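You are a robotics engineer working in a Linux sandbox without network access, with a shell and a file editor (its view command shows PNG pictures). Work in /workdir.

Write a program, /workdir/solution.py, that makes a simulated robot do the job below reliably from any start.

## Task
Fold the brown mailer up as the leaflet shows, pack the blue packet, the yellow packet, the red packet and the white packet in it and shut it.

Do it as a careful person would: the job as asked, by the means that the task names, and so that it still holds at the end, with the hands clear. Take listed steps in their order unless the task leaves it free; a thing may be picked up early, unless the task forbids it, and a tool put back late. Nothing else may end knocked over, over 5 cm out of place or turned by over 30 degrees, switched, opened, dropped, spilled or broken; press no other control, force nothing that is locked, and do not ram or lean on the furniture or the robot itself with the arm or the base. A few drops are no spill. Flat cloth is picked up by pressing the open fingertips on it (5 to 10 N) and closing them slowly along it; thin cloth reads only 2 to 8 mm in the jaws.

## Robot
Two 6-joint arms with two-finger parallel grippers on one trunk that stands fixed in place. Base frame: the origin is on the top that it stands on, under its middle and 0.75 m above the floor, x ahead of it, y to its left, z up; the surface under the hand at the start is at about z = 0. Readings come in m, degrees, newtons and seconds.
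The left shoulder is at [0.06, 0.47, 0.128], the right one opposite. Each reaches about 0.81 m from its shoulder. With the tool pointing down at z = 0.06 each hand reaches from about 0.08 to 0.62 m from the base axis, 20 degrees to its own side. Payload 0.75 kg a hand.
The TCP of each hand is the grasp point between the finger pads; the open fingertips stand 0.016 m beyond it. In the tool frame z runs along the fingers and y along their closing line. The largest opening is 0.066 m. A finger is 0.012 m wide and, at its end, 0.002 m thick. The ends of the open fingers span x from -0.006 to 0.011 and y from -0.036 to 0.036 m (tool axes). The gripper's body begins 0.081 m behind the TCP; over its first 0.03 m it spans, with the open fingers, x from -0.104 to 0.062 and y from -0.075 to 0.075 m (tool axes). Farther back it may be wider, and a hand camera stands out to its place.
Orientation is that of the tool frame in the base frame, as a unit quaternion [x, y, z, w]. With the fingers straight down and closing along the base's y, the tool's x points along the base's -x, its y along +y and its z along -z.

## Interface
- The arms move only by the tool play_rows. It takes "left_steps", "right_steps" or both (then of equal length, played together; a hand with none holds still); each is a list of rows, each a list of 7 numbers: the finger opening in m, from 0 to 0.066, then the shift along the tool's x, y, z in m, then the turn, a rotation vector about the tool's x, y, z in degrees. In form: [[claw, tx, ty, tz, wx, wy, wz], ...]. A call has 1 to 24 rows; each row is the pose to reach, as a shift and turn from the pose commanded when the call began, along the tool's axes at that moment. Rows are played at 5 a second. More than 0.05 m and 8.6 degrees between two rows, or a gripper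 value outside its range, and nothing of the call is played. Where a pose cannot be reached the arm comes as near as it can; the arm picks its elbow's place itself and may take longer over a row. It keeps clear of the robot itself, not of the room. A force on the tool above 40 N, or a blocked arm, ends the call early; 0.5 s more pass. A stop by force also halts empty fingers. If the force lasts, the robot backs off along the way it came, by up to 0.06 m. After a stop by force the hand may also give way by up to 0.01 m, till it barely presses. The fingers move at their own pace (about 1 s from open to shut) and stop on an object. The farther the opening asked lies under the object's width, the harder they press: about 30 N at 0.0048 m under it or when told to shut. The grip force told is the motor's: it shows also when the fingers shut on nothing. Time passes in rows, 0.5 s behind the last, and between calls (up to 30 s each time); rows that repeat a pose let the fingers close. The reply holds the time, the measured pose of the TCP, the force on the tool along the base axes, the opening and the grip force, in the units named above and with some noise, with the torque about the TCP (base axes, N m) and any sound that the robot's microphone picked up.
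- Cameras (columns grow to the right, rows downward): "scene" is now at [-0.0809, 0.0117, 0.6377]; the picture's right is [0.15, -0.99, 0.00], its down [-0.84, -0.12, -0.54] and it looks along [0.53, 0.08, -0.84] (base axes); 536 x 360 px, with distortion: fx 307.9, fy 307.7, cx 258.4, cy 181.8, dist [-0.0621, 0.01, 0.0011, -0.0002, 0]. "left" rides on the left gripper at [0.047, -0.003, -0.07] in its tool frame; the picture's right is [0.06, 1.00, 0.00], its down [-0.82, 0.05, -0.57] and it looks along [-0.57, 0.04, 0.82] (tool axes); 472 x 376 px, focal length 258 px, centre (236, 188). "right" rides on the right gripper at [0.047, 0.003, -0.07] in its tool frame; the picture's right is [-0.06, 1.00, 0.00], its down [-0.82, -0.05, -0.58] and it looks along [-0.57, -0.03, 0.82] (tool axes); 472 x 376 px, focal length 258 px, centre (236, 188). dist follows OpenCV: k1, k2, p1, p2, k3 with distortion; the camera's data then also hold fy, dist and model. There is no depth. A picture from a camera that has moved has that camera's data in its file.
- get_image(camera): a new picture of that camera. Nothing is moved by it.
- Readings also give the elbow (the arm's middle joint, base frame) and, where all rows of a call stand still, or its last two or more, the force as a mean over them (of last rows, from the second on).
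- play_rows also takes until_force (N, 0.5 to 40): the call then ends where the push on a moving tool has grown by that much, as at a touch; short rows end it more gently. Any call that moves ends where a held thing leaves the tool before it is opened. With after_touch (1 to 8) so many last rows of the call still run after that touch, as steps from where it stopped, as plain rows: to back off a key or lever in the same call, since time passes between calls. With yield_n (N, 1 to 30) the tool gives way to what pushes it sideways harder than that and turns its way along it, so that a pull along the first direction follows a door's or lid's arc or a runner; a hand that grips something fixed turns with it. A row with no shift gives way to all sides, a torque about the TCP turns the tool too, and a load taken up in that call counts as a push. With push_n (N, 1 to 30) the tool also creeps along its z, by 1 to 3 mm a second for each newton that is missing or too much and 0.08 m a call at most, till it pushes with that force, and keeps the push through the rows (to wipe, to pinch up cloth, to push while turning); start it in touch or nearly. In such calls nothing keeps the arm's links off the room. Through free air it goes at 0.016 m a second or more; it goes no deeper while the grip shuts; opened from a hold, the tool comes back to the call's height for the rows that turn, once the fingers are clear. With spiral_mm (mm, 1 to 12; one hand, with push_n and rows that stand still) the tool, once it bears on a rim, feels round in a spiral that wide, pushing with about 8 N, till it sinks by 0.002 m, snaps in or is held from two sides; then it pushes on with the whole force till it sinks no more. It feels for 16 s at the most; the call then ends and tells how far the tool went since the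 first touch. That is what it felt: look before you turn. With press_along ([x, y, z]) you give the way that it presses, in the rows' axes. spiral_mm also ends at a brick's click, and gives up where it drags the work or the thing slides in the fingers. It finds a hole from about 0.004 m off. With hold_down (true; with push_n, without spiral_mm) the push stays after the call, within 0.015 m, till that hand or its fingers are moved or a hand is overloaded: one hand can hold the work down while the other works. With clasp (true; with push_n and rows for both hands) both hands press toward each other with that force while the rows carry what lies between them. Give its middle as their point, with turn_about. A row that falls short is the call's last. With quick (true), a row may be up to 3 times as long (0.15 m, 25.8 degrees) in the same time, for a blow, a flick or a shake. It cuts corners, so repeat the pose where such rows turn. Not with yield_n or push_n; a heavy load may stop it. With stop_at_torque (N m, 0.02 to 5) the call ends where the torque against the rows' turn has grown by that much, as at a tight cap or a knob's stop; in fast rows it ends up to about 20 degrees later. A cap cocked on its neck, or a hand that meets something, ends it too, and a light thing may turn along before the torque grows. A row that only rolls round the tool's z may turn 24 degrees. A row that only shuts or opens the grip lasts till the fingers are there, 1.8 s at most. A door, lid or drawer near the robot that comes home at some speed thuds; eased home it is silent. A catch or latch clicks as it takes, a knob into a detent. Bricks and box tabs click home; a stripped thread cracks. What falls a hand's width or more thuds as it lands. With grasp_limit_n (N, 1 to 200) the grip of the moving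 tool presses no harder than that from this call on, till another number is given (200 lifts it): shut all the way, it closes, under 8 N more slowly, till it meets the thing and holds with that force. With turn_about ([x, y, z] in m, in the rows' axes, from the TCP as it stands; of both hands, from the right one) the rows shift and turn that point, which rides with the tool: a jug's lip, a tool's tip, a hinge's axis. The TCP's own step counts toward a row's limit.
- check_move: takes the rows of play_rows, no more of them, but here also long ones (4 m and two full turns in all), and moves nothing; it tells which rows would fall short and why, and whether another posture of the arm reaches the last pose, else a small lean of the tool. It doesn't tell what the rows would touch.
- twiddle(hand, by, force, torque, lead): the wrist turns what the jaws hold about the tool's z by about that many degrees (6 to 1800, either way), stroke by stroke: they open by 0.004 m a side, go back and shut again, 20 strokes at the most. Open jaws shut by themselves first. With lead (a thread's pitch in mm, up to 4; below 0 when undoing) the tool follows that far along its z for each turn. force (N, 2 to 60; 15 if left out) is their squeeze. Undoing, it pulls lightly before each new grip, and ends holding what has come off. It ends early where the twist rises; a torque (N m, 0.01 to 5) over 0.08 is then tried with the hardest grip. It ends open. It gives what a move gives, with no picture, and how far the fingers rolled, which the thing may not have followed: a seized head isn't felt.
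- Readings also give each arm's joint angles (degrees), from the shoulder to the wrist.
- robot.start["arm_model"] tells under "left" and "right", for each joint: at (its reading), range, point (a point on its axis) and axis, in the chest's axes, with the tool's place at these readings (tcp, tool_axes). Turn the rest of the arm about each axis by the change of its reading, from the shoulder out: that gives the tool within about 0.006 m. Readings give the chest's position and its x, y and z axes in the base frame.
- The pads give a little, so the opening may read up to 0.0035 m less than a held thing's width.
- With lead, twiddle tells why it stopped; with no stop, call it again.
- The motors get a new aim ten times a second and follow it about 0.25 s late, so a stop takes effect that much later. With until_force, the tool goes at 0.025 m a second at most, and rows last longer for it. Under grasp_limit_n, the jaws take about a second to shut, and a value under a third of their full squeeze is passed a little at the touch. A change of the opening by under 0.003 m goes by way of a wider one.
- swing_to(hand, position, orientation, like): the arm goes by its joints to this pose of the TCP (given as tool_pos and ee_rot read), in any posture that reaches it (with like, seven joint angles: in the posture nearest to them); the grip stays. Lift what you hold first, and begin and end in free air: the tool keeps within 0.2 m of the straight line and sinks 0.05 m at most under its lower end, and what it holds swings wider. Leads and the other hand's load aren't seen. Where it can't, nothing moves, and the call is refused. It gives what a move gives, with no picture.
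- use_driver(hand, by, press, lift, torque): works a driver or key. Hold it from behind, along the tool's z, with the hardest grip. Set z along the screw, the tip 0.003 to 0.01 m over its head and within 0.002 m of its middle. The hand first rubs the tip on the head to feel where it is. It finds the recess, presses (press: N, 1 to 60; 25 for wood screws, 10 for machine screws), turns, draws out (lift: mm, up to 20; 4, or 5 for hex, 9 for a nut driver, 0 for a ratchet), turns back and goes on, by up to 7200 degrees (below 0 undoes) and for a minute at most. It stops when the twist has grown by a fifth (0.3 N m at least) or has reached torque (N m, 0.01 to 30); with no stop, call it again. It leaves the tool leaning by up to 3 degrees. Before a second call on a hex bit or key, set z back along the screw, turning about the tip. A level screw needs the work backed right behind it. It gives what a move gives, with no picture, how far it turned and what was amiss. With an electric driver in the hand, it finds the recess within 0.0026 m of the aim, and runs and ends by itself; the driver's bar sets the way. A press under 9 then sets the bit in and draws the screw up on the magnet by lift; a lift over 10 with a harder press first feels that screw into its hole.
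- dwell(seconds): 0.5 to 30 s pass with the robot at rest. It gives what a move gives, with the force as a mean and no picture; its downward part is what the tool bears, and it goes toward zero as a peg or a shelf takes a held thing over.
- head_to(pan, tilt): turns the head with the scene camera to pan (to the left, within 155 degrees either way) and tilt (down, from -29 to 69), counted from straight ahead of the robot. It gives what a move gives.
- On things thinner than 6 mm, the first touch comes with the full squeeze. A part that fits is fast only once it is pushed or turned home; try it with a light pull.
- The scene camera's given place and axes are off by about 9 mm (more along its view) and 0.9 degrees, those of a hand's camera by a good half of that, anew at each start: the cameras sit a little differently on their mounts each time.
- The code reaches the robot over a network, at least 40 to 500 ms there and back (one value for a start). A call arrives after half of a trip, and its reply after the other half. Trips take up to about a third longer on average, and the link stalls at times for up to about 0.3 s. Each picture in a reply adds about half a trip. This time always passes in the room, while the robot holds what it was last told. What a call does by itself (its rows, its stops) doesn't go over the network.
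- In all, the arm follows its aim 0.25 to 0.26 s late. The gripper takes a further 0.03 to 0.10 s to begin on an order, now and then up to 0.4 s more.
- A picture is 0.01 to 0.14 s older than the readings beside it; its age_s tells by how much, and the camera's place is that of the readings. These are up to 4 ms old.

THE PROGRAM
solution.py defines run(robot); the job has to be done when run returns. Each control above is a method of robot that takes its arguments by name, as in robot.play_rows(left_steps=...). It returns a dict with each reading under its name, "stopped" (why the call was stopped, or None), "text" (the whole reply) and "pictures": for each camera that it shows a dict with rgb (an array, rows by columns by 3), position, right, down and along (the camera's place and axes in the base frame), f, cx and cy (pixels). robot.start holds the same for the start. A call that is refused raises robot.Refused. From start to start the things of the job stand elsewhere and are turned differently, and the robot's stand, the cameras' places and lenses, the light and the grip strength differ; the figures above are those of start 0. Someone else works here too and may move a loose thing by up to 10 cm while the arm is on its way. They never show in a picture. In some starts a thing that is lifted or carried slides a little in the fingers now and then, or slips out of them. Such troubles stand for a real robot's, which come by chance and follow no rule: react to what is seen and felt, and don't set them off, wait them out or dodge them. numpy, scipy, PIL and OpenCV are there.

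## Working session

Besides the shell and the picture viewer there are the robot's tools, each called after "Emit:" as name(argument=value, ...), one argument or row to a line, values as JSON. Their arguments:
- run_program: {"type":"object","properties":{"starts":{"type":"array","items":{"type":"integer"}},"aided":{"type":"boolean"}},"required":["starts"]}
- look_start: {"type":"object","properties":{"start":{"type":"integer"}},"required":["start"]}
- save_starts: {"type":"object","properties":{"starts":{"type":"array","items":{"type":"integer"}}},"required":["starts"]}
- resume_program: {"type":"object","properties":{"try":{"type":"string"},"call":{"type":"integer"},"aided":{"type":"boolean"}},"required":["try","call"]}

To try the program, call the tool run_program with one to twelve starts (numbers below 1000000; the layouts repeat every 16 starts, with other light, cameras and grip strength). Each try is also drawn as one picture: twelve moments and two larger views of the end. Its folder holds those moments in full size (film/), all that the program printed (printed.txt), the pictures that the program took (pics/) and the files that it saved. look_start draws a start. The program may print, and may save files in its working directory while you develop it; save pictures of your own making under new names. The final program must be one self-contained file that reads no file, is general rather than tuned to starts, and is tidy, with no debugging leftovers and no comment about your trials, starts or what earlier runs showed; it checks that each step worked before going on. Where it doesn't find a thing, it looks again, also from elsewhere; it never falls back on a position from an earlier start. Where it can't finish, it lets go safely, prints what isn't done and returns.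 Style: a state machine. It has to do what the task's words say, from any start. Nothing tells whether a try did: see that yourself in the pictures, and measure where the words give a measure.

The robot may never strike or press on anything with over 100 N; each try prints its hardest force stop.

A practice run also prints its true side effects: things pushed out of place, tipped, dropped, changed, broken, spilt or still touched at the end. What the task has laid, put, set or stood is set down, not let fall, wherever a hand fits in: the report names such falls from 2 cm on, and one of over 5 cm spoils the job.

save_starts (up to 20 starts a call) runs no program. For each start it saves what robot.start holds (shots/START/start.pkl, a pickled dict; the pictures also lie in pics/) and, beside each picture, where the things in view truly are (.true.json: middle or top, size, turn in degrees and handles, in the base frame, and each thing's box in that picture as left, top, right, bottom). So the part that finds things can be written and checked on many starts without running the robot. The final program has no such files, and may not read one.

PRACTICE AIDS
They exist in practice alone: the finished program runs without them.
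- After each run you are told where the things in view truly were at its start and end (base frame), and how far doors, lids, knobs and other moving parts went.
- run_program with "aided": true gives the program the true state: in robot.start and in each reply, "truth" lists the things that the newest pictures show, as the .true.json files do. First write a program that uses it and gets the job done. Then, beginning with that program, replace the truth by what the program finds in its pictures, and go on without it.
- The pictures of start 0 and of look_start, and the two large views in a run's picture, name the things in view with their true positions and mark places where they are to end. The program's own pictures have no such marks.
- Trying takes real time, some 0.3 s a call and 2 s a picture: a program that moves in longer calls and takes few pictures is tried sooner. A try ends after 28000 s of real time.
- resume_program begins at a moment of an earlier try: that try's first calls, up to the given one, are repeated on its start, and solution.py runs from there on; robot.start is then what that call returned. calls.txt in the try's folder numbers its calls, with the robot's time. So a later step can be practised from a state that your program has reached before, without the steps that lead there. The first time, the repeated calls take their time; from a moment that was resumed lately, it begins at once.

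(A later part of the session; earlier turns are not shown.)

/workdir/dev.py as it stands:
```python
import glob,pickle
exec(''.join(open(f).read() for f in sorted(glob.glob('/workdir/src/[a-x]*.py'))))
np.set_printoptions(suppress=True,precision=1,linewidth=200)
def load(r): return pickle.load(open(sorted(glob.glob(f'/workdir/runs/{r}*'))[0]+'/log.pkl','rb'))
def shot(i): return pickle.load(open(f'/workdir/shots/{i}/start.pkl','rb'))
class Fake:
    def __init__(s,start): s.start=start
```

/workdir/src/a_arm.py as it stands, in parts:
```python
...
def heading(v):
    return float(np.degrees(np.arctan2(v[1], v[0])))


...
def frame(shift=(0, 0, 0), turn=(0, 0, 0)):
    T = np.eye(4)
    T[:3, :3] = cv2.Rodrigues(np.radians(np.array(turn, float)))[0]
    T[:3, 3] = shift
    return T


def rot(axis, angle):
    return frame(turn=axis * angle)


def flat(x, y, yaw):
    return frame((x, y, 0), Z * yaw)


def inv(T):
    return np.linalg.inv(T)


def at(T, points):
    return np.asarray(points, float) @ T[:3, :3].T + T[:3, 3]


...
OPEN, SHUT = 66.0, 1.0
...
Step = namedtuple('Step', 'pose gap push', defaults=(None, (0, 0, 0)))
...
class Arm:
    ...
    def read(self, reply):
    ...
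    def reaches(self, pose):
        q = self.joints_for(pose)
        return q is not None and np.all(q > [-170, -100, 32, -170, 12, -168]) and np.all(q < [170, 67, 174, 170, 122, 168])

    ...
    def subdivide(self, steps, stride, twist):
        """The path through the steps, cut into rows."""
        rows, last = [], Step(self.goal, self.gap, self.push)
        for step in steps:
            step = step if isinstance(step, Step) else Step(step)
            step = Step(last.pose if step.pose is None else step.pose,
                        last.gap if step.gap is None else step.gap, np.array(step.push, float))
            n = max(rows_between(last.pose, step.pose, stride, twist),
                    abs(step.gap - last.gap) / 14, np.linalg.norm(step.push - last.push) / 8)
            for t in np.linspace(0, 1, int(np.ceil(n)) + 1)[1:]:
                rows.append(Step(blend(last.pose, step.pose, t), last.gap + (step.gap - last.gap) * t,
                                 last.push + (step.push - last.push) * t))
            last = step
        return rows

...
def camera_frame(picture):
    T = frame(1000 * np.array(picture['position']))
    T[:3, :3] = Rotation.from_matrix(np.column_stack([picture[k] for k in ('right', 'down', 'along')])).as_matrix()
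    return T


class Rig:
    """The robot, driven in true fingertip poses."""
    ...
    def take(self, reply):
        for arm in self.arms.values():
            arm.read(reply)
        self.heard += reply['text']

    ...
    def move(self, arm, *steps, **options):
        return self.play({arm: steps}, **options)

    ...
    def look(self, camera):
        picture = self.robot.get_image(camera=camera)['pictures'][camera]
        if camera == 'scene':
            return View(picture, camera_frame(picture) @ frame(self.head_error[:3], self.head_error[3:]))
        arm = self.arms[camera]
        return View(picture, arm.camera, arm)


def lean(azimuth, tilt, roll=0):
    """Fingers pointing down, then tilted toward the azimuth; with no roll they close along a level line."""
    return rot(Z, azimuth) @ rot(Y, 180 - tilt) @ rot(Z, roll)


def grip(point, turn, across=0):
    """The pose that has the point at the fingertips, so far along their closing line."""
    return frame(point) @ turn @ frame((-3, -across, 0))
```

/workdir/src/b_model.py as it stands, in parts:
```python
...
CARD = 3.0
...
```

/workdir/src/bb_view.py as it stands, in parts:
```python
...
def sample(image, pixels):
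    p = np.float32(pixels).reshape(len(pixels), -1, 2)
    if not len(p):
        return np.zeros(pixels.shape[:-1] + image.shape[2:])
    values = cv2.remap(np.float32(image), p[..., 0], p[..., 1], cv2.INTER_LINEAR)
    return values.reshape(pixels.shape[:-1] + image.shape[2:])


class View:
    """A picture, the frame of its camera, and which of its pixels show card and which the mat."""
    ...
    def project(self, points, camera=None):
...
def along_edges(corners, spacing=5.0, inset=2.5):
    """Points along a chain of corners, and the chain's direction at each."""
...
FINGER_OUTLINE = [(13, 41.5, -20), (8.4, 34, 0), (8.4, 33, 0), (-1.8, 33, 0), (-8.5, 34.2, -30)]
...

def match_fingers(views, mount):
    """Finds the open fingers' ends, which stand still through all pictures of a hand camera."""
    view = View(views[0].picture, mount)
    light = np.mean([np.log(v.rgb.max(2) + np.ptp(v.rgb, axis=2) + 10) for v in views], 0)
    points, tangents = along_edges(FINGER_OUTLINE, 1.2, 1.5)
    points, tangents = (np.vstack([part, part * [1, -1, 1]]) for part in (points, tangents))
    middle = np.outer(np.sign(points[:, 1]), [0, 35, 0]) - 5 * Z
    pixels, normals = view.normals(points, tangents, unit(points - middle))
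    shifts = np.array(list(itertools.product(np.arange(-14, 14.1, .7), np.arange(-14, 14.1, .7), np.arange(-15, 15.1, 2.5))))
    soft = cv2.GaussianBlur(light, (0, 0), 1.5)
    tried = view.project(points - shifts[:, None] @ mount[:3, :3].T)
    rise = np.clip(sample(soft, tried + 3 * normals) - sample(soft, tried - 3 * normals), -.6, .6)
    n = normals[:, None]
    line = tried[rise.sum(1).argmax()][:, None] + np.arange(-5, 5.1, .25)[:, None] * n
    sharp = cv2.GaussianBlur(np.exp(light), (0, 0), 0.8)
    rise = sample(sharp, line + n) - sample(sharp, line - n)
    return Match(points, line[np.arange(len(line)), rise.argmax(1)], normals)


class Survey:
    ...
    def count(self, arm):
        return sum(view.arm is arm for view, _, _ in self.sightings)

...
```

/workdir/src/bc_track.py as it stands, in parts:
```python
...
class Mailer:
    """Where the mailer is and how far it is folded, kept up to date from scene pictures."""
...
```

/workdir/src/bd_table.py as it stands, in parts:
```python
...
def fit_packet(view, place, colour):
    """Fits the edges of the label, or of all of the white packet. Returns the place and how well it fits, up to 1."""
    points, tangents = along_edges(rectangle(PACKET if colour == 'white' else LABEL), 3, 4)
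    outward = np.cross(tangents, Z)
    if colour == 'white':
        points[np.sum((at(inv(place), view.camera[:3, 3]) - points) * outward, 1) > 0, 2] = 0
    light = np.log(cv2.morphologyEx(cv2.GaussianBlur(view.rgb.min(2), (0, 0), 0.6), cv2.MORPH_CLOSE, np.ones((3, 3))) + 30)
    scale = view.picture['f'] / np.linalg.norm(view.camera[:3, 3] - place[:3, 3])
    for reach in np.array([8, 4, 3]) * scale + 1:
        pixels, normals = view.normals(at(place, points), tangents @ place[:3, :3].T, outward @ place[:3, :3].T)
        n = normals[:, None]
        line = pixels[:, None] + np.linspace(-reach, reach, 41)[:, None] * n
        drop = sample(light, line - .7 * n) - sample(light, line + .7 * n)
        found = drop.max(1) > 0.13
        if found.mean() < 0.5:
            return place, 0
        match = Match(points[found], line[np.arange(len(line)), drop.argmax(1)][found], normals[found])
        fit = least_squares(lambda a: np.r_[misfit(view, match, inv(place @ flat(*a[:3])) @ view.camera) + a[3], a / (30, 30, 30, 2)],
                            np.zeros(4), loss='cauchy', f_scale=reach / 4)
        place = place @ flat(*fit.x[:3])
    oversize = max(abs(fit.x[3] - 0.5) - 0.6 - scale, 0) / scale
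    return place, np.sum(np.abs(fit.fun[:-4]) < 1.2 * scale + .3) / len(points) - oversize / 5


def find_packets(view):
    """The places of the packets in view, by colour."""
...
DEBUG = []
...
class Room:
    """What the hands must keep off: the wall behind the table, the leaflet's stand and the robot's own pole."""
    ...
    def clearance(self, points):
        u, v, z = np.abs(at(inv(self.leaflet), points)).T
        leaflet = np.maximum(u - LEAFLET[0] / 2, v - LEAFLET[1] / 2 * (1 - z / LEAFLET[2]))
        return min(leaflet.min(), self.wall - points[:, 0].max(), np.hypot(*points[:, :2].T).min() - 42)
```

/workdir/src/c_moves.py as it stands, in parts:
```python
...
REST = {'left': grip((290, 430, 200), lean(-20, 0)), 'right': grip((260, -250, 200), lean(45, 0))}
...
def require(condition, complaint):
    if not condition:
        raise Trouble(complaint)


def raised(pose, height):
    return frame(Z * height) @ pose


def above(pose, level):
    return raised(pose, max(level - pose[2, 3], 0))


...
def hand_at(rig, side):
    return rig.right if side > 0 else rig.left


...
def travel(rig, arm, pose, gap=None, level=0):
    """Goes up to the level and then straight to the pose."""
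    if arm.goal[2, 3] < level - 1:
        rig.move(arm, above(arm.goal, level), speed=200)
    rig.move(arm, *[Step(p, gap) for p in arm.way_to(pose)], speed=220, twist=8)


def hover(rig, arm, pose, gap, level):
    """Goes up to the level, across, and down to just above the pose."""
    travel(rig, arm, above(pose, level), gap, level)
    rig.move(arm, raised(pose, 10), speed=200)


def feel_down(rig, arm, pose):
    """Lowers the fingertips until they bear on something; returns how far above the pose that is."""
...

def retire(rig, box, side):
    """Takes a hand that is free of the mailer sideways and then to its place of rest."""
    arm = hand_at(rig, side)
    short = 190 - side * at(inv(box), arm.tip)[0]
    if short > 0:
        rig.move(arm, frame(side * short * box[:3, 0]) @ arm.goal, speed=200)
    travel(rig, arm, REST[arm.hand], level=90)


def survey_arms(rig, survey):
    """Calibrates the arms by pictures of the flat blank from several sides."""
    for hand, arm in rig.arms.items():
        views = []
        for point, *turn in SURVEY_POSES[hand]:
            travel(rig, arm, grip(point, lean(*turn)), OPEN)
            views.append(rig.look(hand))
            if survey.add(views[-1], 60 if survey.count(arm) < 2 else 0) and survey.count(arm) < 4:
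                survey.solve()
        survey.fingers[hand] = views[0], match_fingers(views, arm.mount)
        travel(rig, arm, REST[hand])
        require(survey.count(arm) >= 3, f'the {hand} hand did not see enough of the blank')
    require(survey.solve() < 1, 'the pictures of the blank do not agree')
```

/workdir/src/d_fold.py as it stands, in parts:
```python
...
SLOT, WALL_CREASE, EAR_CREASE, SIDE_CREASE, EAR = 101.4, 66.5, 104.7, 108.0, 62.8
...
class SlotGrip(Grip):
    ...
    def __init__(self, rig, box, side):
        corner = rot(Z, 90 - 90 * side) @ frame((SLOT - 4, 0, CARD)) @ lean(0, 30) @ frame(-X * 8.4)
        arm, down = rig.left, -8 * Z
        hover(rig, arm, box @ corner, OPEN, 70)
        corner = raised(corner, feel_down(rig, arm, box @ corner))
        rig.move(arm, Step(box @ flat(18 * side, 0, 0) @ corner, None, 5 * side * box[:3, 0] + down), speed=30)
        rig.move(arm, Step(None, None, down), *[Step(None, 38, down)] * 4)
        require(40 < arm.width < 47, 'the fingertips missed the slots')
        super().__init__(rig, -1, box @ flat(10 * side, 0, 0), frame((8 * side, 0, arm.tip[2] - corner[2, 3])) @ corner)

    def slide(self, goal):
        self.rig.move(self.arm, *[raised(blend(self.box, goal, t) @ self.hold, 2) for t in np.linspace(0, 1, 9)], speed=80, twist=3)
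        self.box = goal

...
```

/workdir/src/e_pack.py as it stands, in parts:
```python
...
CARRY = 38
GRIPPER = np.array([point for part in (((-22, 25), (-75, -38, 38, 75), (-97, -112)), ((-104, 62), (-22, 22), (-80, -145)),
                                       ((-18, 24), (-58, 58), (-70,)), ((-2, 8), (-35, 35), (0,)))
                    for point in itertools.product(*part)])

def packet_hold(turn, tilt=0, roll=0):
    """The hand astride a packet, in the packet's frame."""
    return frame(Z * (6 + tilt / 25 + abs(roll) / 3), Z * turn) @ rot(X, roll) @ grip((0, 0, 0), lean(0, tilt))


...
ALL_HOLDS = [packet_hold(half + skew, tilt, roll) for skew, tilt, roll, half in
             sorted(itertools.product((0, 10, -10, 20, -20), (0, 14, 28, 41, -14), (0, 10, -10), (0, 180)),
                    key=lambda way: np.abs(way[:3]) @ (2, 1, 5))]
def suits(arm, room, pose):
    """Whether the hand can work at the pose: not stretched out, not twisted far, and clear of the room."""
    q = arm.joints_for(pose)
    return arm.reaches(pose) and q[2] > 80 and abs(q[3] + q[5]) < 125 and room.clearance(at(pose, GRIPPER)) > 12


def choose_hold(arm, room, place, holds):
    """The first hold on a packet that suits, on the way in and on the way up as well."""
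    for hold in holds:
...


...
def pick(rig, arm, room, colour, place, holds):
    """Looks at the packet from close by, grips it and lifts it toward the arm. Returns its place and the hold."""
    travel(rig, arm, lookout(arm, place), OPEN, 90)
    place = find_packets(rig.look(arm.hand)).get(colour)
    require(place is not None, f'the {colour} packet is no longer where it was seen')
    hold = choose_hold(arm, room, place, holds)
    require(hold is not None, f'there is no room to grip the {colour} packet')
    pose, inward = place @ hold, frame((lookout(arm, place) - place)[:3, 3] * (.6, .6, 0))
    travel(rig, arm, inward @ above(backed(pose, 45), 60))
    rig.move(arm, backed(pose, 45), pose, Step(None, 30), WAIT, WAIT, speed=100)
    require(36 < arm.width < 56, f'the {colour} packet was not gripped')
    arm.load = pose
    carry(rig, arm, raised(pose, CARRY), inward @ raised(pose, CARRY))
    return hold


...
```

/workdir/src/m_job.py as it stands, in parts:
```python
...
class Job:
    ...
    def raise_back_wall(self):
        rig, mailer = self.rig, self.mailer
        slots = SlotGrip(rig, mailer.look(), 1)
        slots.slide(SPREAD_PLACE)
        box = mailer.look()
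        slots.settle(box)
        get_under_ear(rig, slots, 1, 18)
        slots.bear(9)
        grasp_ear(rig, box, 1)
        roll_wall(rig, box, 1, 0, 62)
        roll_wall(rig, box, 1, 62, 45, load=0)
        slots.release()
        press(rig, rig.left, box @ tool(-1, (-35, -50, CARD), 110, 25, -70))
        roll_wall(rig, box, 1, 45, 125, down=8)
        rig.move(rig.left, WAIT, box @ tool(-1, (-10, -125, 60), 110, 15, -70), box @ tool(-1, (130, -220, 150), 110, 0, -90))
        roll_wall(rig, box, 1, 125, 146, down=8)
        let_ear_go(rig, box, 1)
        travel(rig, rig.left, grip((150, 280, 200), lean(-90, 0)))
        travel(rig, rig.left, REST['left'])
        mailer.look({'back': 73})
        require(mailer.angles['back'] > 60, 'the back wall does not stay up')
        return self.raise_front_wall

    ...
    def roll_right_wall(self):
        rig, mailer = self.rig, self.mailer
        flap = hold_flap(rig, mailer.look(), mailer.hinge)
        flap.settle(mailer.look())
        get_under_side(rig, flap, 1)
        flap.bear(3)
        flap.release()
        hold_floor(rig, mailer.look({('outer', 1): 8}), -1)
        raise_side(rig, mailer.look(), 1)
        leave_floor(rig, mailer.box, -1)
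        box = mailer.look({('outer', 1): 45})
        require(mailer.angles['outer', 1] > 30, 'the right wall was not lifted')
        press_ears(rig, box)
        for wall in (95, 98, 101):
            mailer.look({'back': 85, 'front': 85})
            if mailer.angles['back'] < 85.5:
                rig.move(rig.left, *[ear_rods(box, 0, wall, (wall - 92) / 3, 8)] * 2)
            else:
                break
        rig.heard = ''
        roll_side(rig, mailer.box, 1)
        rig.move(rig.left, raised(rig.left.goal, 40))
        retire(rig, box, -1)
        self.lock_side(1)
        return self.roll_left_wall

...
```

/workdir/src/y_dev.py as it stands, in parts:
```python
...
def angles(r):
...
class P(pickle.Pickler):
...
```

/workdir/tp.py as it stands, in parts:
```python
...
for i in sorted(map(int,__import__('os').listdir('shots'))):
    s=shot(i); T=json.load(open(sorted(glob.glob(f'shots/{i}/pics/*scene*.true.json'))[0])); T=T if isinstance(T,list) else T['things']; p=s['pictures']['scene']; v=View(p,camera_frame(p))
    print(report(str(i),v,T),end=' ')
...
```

View /workdir/v/m.png

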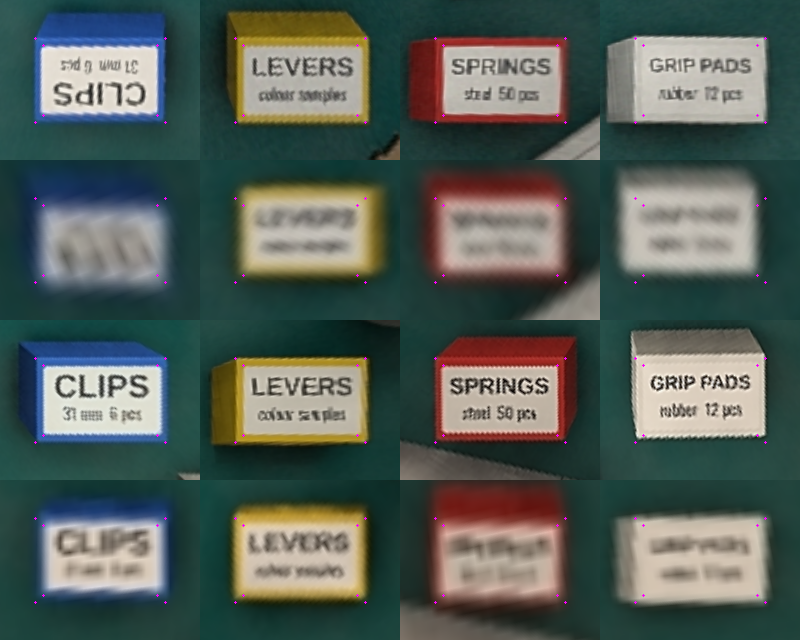

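```bash
cd /workdir && grep -E "^(STOP )?4[2-9]|^50" runs/070_start8/out.txt | cut -c1-110; python3 -c "
exec(open('dev.py').read())
L=load('070_start8')
for k in range(44,51): r=L[k][2]; print(k,L[k][0],r.get('time_s'),r.get('left_tool_pos'),r.get('left_grip_width'),r.get('left_grip_force'))
L=load('070_start12')
for k in range(76,82): r=L[k][2]; print(k,L[k][0],r['left_joint angles'],r['left_force'])
L=load('070_start0'); P=[list(r['pictures'].values())[0]['rgb'] for n,k,r in L if n=='get_image']
cv2.imwrite('v/m.png',np.hstack([P[-1][:360],P[-2]])[...,::-1])
"
```

```text
43  .travel<pick l e0,-3,-2 F-7,8,-1 w66.1 
45  .travel<pick l e1,-1,-2 F1,-1,5 w66.1 
STOP 46 stopped in row 9 (left hand): the held thing left the tool; the commanded pose is now the measured one
STOP 47 stopped (left hand): the held thing left the tool; the commanded pose is now the measured one
49  .pick l e2,-2,1 F2,-2,1 w41.2 
50  .carry<pick l e2,-0,3 F9,-11,-2 w41.2 
44 get_image None None None None
45 play_rows 75.5 [0.3166, 0.1102, 0.0788] 0.0661 0.1
46 play_rows 79.0 [0.363, 0.0332, 0.0319] 0.0428 2.2
47 swing_to 80.0 [0.3632, 0.0332, 0.0319] 0.0521 0.1
48 swing_to 81.5 [0.3629, 0.0337, 0.0321] 0.0426 2.2
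49 play_rows 83.0 [0.3633, 0.0335, 0.0321] 0.0412 19.0
50 play_rows 84.8 [0.3186, 0.0978, 0.0724] 0.0412 18.9
76 play_rows [80.9, -11.1, 0.0, 154.5, 25.5, 5.5, -31.6] [3.8, 1.9, 8.5]
77 play_rows [81.0, -10.4, 0.0, 154.7, 29.4, 4.7, -35.4] [3.7, -0.8, 4.6]
78 play_rows [81.0, -10.3, 0.0, 154.9, 32.4, 4.3, -38.4] [4.6, 3.8, 10.9]
79 play_rows [81.4, -7.6, 0.0, 151.5, 23.6, 4.8, -28.3] [1.7, 23.6, 18.2]
80 play_rows [80.7, -7.5, 0.0, 151.3, 24.4, 5.1, -29.5] [-0.9, 1.0, -1.3]
81 swing_to [80.7, -7.5, 0.0, 151.3, 24.2, 5.2, -29.4] [-1.2, 1.2, -2.0]
```

View /workdir/v/m.png

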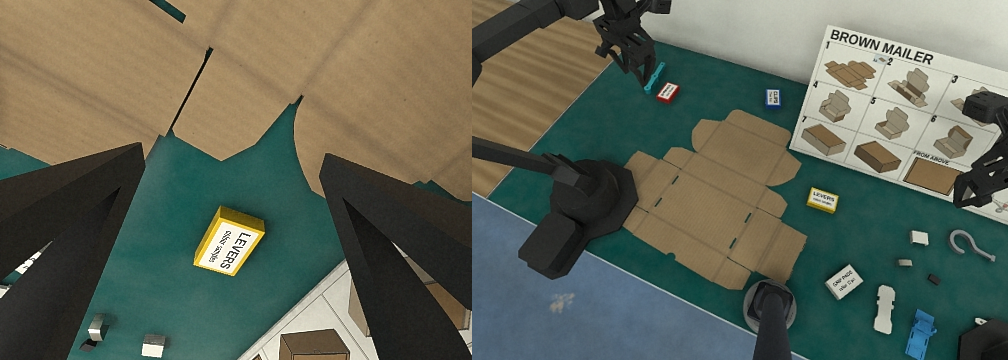

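```bash
cd /workdir && cat >> dev.py <<'E'
class U(pickle.Unpickler):
    def persistent_load(s,i): return None if i=='r' else globals()[i]
def state(p): return U(open(f'/workdir/runs/{p}.st','rb')).load()[0]
def xyz(T): return np.r_[T[:2,3],heading(T[:3,0])]
def views(run,job,first=0):
    o={}; rig=job.rig
    for k,(n,kw,r) in enumerate(load(run)):
        if 'left_tool_pos' in r: rig.take(r)
        if n=='get_image' and k>=first:
            c=kw['camera']; p=r['pictures'][c]; o[k]=View(p,camera_frame(p)@frame(rig.head_error[:3],rig.head_error[3:])) if c=='scene' else View(p,rig.arms[c].camera); o[k].truth=r.get('truth',[]); o[k].name=c
    return o
E
python3 -c "
exec(open('dev.py').read())
j=state('070_start0/spread_blank'); V=views('070_start0',j,36); v=V[max(V)]; find_packets(v); print([(round(s,2),c,xyz(p)) for s,c,p in DEBUG][:3])
ims=[]
for s in (0,12):
  j=state('070_start%d/spread_blank'%s); print(j.survey.places)
  for v,k,m in j.survey.sightings:
    if v.arm:
        a=v.arm; a.q=v.q; g=np.stack(np.meshgrid(np.arange(90,115,.2),np.arange(55,-55,-.2),[3.]),-1)[:,:,0]; im=np.uint8(sample(v.rgb,v.project(at(j.survey.place,g),a.camera)))
        if im.mean()>95: im[::25,::25]=(255,0,255); ims.append(im)
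cv2.imwrite('v/m.png',np.hstack(ims[:9])[...,::-1])
V=views('070_start12',j,36); v=V[72]; m=Mailer(None,j.survey.place); print(xyz(m.look(view=v)),{k:round(a) for k,a in m.angles.items() if abs(a)>1})
j=state('070_start4/spread_blank'); print(j.room.wall,xyz(j.room.leaflet)); P=flat(593,294,-121)
print(sorted([(round(j.room.clearance(at(P@h,GRIPPER))),k) for k,h in enumerate(ALL_HOLDS) if j.rig.left.reaches(P@h)])[-4:])
for s in (0,8,12): j=state('070_start%d/spread_blank'%s); print(j.room.wall,xyz(j.room.leaflet),xyz(j.site))
"
```

```text
[(np.float64(0.76), 'yellow', array([274.3, -36.4,  91.9])), (np.float64(0.53), 'white', array([ 559.8, -171.6,  140.6])), (0, 'white', array([ 267., -249.,  110.]))]
[array([141.1, 214. , -96.1])]
[array([ 86.9, 284.9, -88.1])]
[ 86.7 284.6 -88. ] {}
638.0 [540. -45. -90.]
[(9, 73), (11, 122), (17, 133), (21, 149)]
650.0 [ 490. -125.  -90.] [224.  82. -90.]
644.0 [515. -90. -88.] [232.2  82.  -90. ]
632.0 [525. -95. -88.] [235.  82. -90.]
```

View /workdir/v/m.png

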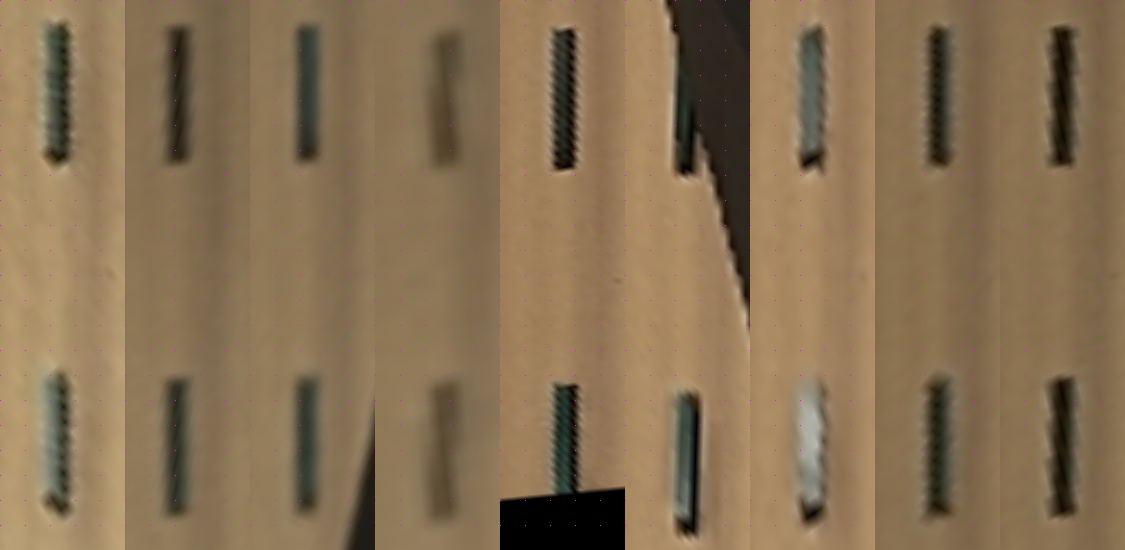

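```bash
cd /workdir && cat > ed.py <<'E'
# from ed import *; sub(file, old, new)
def sub(f,a,b,n=1):
    import glob; p=glob.glob('/workdir/src/'+f+'*.py')[0]; s=open(p).read(); assert a in s,(f,a[:60]); assert n!=1 or s.count(a)==1,('many',a[:60]); open(p,'w').write(s.replace(a,b))
def cut(f,a,b,new):
    import glob; p=glob.glob('/workdir/src/'+f+'*.py')[0]; s=open(p).read(); i=s.index(a); j=s.index(b,i) if b else len(s); open(p,'w').write(s[:i]+new+s[j:])
E
python3 - <<'E'
from ed import *
cut('d_','        corner = rot(Z, 90 - 90','    def slide','''        arm, hold = rig.left, rot(Z, 90 - 90 * side) @ frame((SLOT, 0, CARD)) @ lean(0, 30) @ frame(-X * 8.4)
        start, stop = (box @ flat(side * u, 0, 0) @ hold for u in (-4, 8))
        hover(rig, arm, start, OPEN, 70)
        rig.move(arm, Step(raised(stop, feel_down(rig, arm, start) - 1.5), None, -3 * Z), speed=20)
        slid = at(inv(box), arm.tip) - hold[:3, 3]
        box, hold = box @ flat(*slid[:2], 0), raised(hold, slid[2])
        rig.move(arm, *[Step(box @ hold, gap, -5 * Z) for gap in (None, 38, 38, 38)])
        require(40 < arm.width < 47, 'the fingertips missed the slots')
        super().__init__(rig, -1, box, hold)

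''')
sub('d_','101.4','101.8')
sub('a_','''            step = Step(last.pose if step.pose is None''','''            pace = OPEN if step.pose is None or np.array_equal(step.pose, last.pose) else 14
            step = Step(last.pose if step.pose is None''')
sub('a_','abs(step.gap - last.gap) / 14','abs(step.gap - last.gap) / pace')
cut('c_','def retire','def survey_arms','''def retire(rig, box, side):
    """Takes a hand that is free of the mailer to its place of rest: round the lid, or over it where that is tight."""
    arm = hand_at(rig, side)
    short = 190 - side * at(inv(box), arm.tip)[0]
    if short > 0 and side < 0 and box[1, 3] > 160:
        travel(rig, arm, above(REST[arm.hand], 280), level=280)
    elif short > 0:
        rig.move(arm, frame(side * short * box[:3, 0]) @ arm.goal, speed=200)
    travel(rig, arm, REST[arm.hand], level=90)


''')
sub('m_','''        travel(rig, rig.left, grip((150, 280, 200), lean(-90, 0)))
        travel(rig, rig.left, REST['left'])
''','''        retire(rig, box, -1)
''')
sub('c_','match_fingers(views, arm.mount)','match_fingers(views, arm.mount, arm.width)')
sub('bb','def match_fingers(views, mount):','def match_fingers(views, mount, width):')
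sub('bb','along_edges(FINGER_OUTLINE, 1.2, 1.5)','along_edges(FINGER_OUTLINE + Y * (width - OPEN) / 2, 1.2, 1.5)')
cut('e_','GRIPPER =','def packet_hold','''GRIPPER_PARTS = (((-22, 25), (-75, -38, 38, 75), (-97, -112)), ((-104, -60), (-22, 22), (-100, -145)), ((62,), (-10, 10), (-78, -100)),
                 ((-18, 24), (-58, 58), (-70,)), ((-2, 8), (-35, 35), (0,)))
GRIPPER = np.array([point for part in GRIPPER_PARTS for point in itertools.product(*part)])


''')
sub('e_','(0, 10, -10, 20, -20), (0, 14','(0, 10, -10, 20, -20, 28, -28), (0, 14')
sub('e_','q[2] > 80','q[2] > 76')
sub('e_','Returns its place and the hold','Returns the hold')
sub('bd',"drop = sample(light, line - .7 * n) - sample(light, line + .7 * n)","drop = sample(light, line - max(scale, .7) * n) - sample(light, line + max(scale, .7) * n)")
E
cat > tg.py <<'E'
exec(open('dev.py').read()); import json
j=state('070_start0/spread_blank'); V=views('070_start0',j,36); v=V[max(V)]; find_packets(v); print([(round(s,2),c,xyz(p)) for s,c,p in DEBUG][:3])
P=DEBUG[0][2]; g=np.stack(np.meshgrid(np.arange(-50,50,.25),np.arange(40,-40,-.25),[16.]),-1)[:,:,0]; im=np.uint8(sample(v.rgb,v.project(at(P,g)))); cv2.imwrite('v/m.png',np.hstack([im,np.dstack([im.min(2)]*3)])[...,::-1])
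W=sorted(itertools.product((0, 10, -10, 20, -20, 28, -28), (0, 14, 28, 41, -14), (0, 10, -10), (0, 180)),key=lambda way: np.abs(way[:3]) @ (2, 1, 5))
rig=Rig(Fake(shot(0)))
for i in range(16):
    s=shot(i); p=s['pictures']['scene']; v=View(p,camera_frame(p)); T=json.load(open(sorted(glob.glob(f'shots/{i}/pics/*scene*.true.json'))[0])); T=T if isinstance(T,list) else T['things']
    R=Room(v); F=find_packets(v); T={t['name'][:-7]:flat(1000*t['centre'][0],1000*t['centre'][1],t['yaw']) for t in T if t['name'].endswith('packet')}; R.wall=636; R.leaflet[:3,3]-=np.mean([(F[c]-T[c])[:3,3] for c in F],0); o=[]
    for c,P in T.items():
        for a in rig.arms.values():
            h=choose_hold(a,R,P,ALL_HOLDS)
            if h is not None: o.append(a.hand[0]+str(W[[k for k,x in enumerate(ALL_HOLDS) if x is h][0]][:3]).replace(' ','')); break
        else: o.append('NONE'+str(xyz(P)))
    print(i,xyz(R.leaflet).round(),*o)
E
python3 tg.py
```

```text
[(np.float64(0.84), 'yellow', array([274.3, -36.6,  92. ])), (np.float64(0.53), 'white', array([ 559.8, -171.6,  140.6])), (0, 'white', array([ 267., -249.,  110.]))]
0 [ 499. -112.  -86.] l(0,14,-10) l(0,28,0) l(0,0,0) l(-28,28,-10)
1 [521. -70. -98.] l(0,0,0) l(0,14,0) l(0,41,0) l(0,0,-10)
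2 [ 549. -107.  -90.] l(0,0,0) l(0,0,0) l(0,0,0) l(0,28,0)
3 [526. -64. -92.] l(0,28,-10) l(0,14,0) l(0,41,0) l(0,41,0)
4 [542. -45. -92.] l(-28,41,-10) l(0,14,0) l(0,0,0) l(0,0,0)
5 [ 539. -102.  -92.] l(0,14,0) l(0,28,0) l(0,28,0) l(0,41,0)
6 [501. -37. -86.] l(0,0,0) l(0,0,0) l(0,0,0) l(-20,41,0)
7 [ 544. -109.  -88.] l(0,0,0) r(0,0,0) l(0,0,0) l(0,28,0)
8 [518. -95. -88.] l(0,0,0) l(0,41,0) l(0,14,10) r(0,0,0)
9 [ 538. -104.  -86.] l(0,0,0) l(10,14,0) l(0,0,0) l(0,14,0)
10 [ 537. -125.  -90.] l(0,0,0) l(10,41,0) l(28,41,0) l(0,0,-10)
11 [ 524. -111.  -92.] l(-10,14,-10) l(0,28,0) l(0,0,0) l(0,14,0)
12 [532. -90. -88.] l(0,14,0) l(-20,41,-10) l(28,41,0) l(0,0,0)
13 [519. -87. -90.] l(0,28,0) l(28,0,-10) l(0,28,0) NONE[545. 187.  44.]
14 [528. -62. -84.] l(0,0,0) l(0,41,0) l(20,28,0) l(28,41,0)
15 [525. -55. -92.] l(0,0,0) l(0,41,0) l(0,0,0) l(0,14,0)
```

View /workdir/v/m.png

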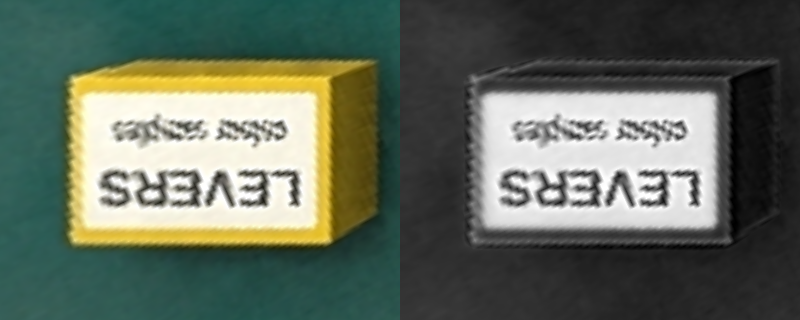

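```bash
cd /workdir && wc -l src/*.py && cat mk.sh out.sh
```

```text
  312 src/a_arm.py
   42 src/b_model.py
  222 src/bb_view.py
  173 src/bc_track.py
  109 src/bd_table.py
  105 src/c_moves.py
  227 src/d_fold.py
   89 src/e_pack.py
   82 src/f_lid.py
  346 src/m_job.py
   86 src/y_dev.py
 1793 total
#!/bin/bash
export LC_ALL=C
# mk.sh "python lines" : solution.py = sources + dev logger + settings (RESUME='run/state'; UNTIL='state'; TRIES=n; def main(job))
cat src/[a-y]*.py > solution.py; echo "$1" >> solution.py; python3 -m py_compile solution.py
#!/bin/bash
N=$(ls runs | tail -1 | cut -c1-3); for d in $(ls -d runs/${N}_* | sort -t t -k3 -n); do echo "== $d"; if [ -n "$1" ]; then grep -E "$1" $d/out.txt; else cat $d/out.txt; fi | tail -n ${2:-400} | cut -c1-${3:-220}; done; date
```

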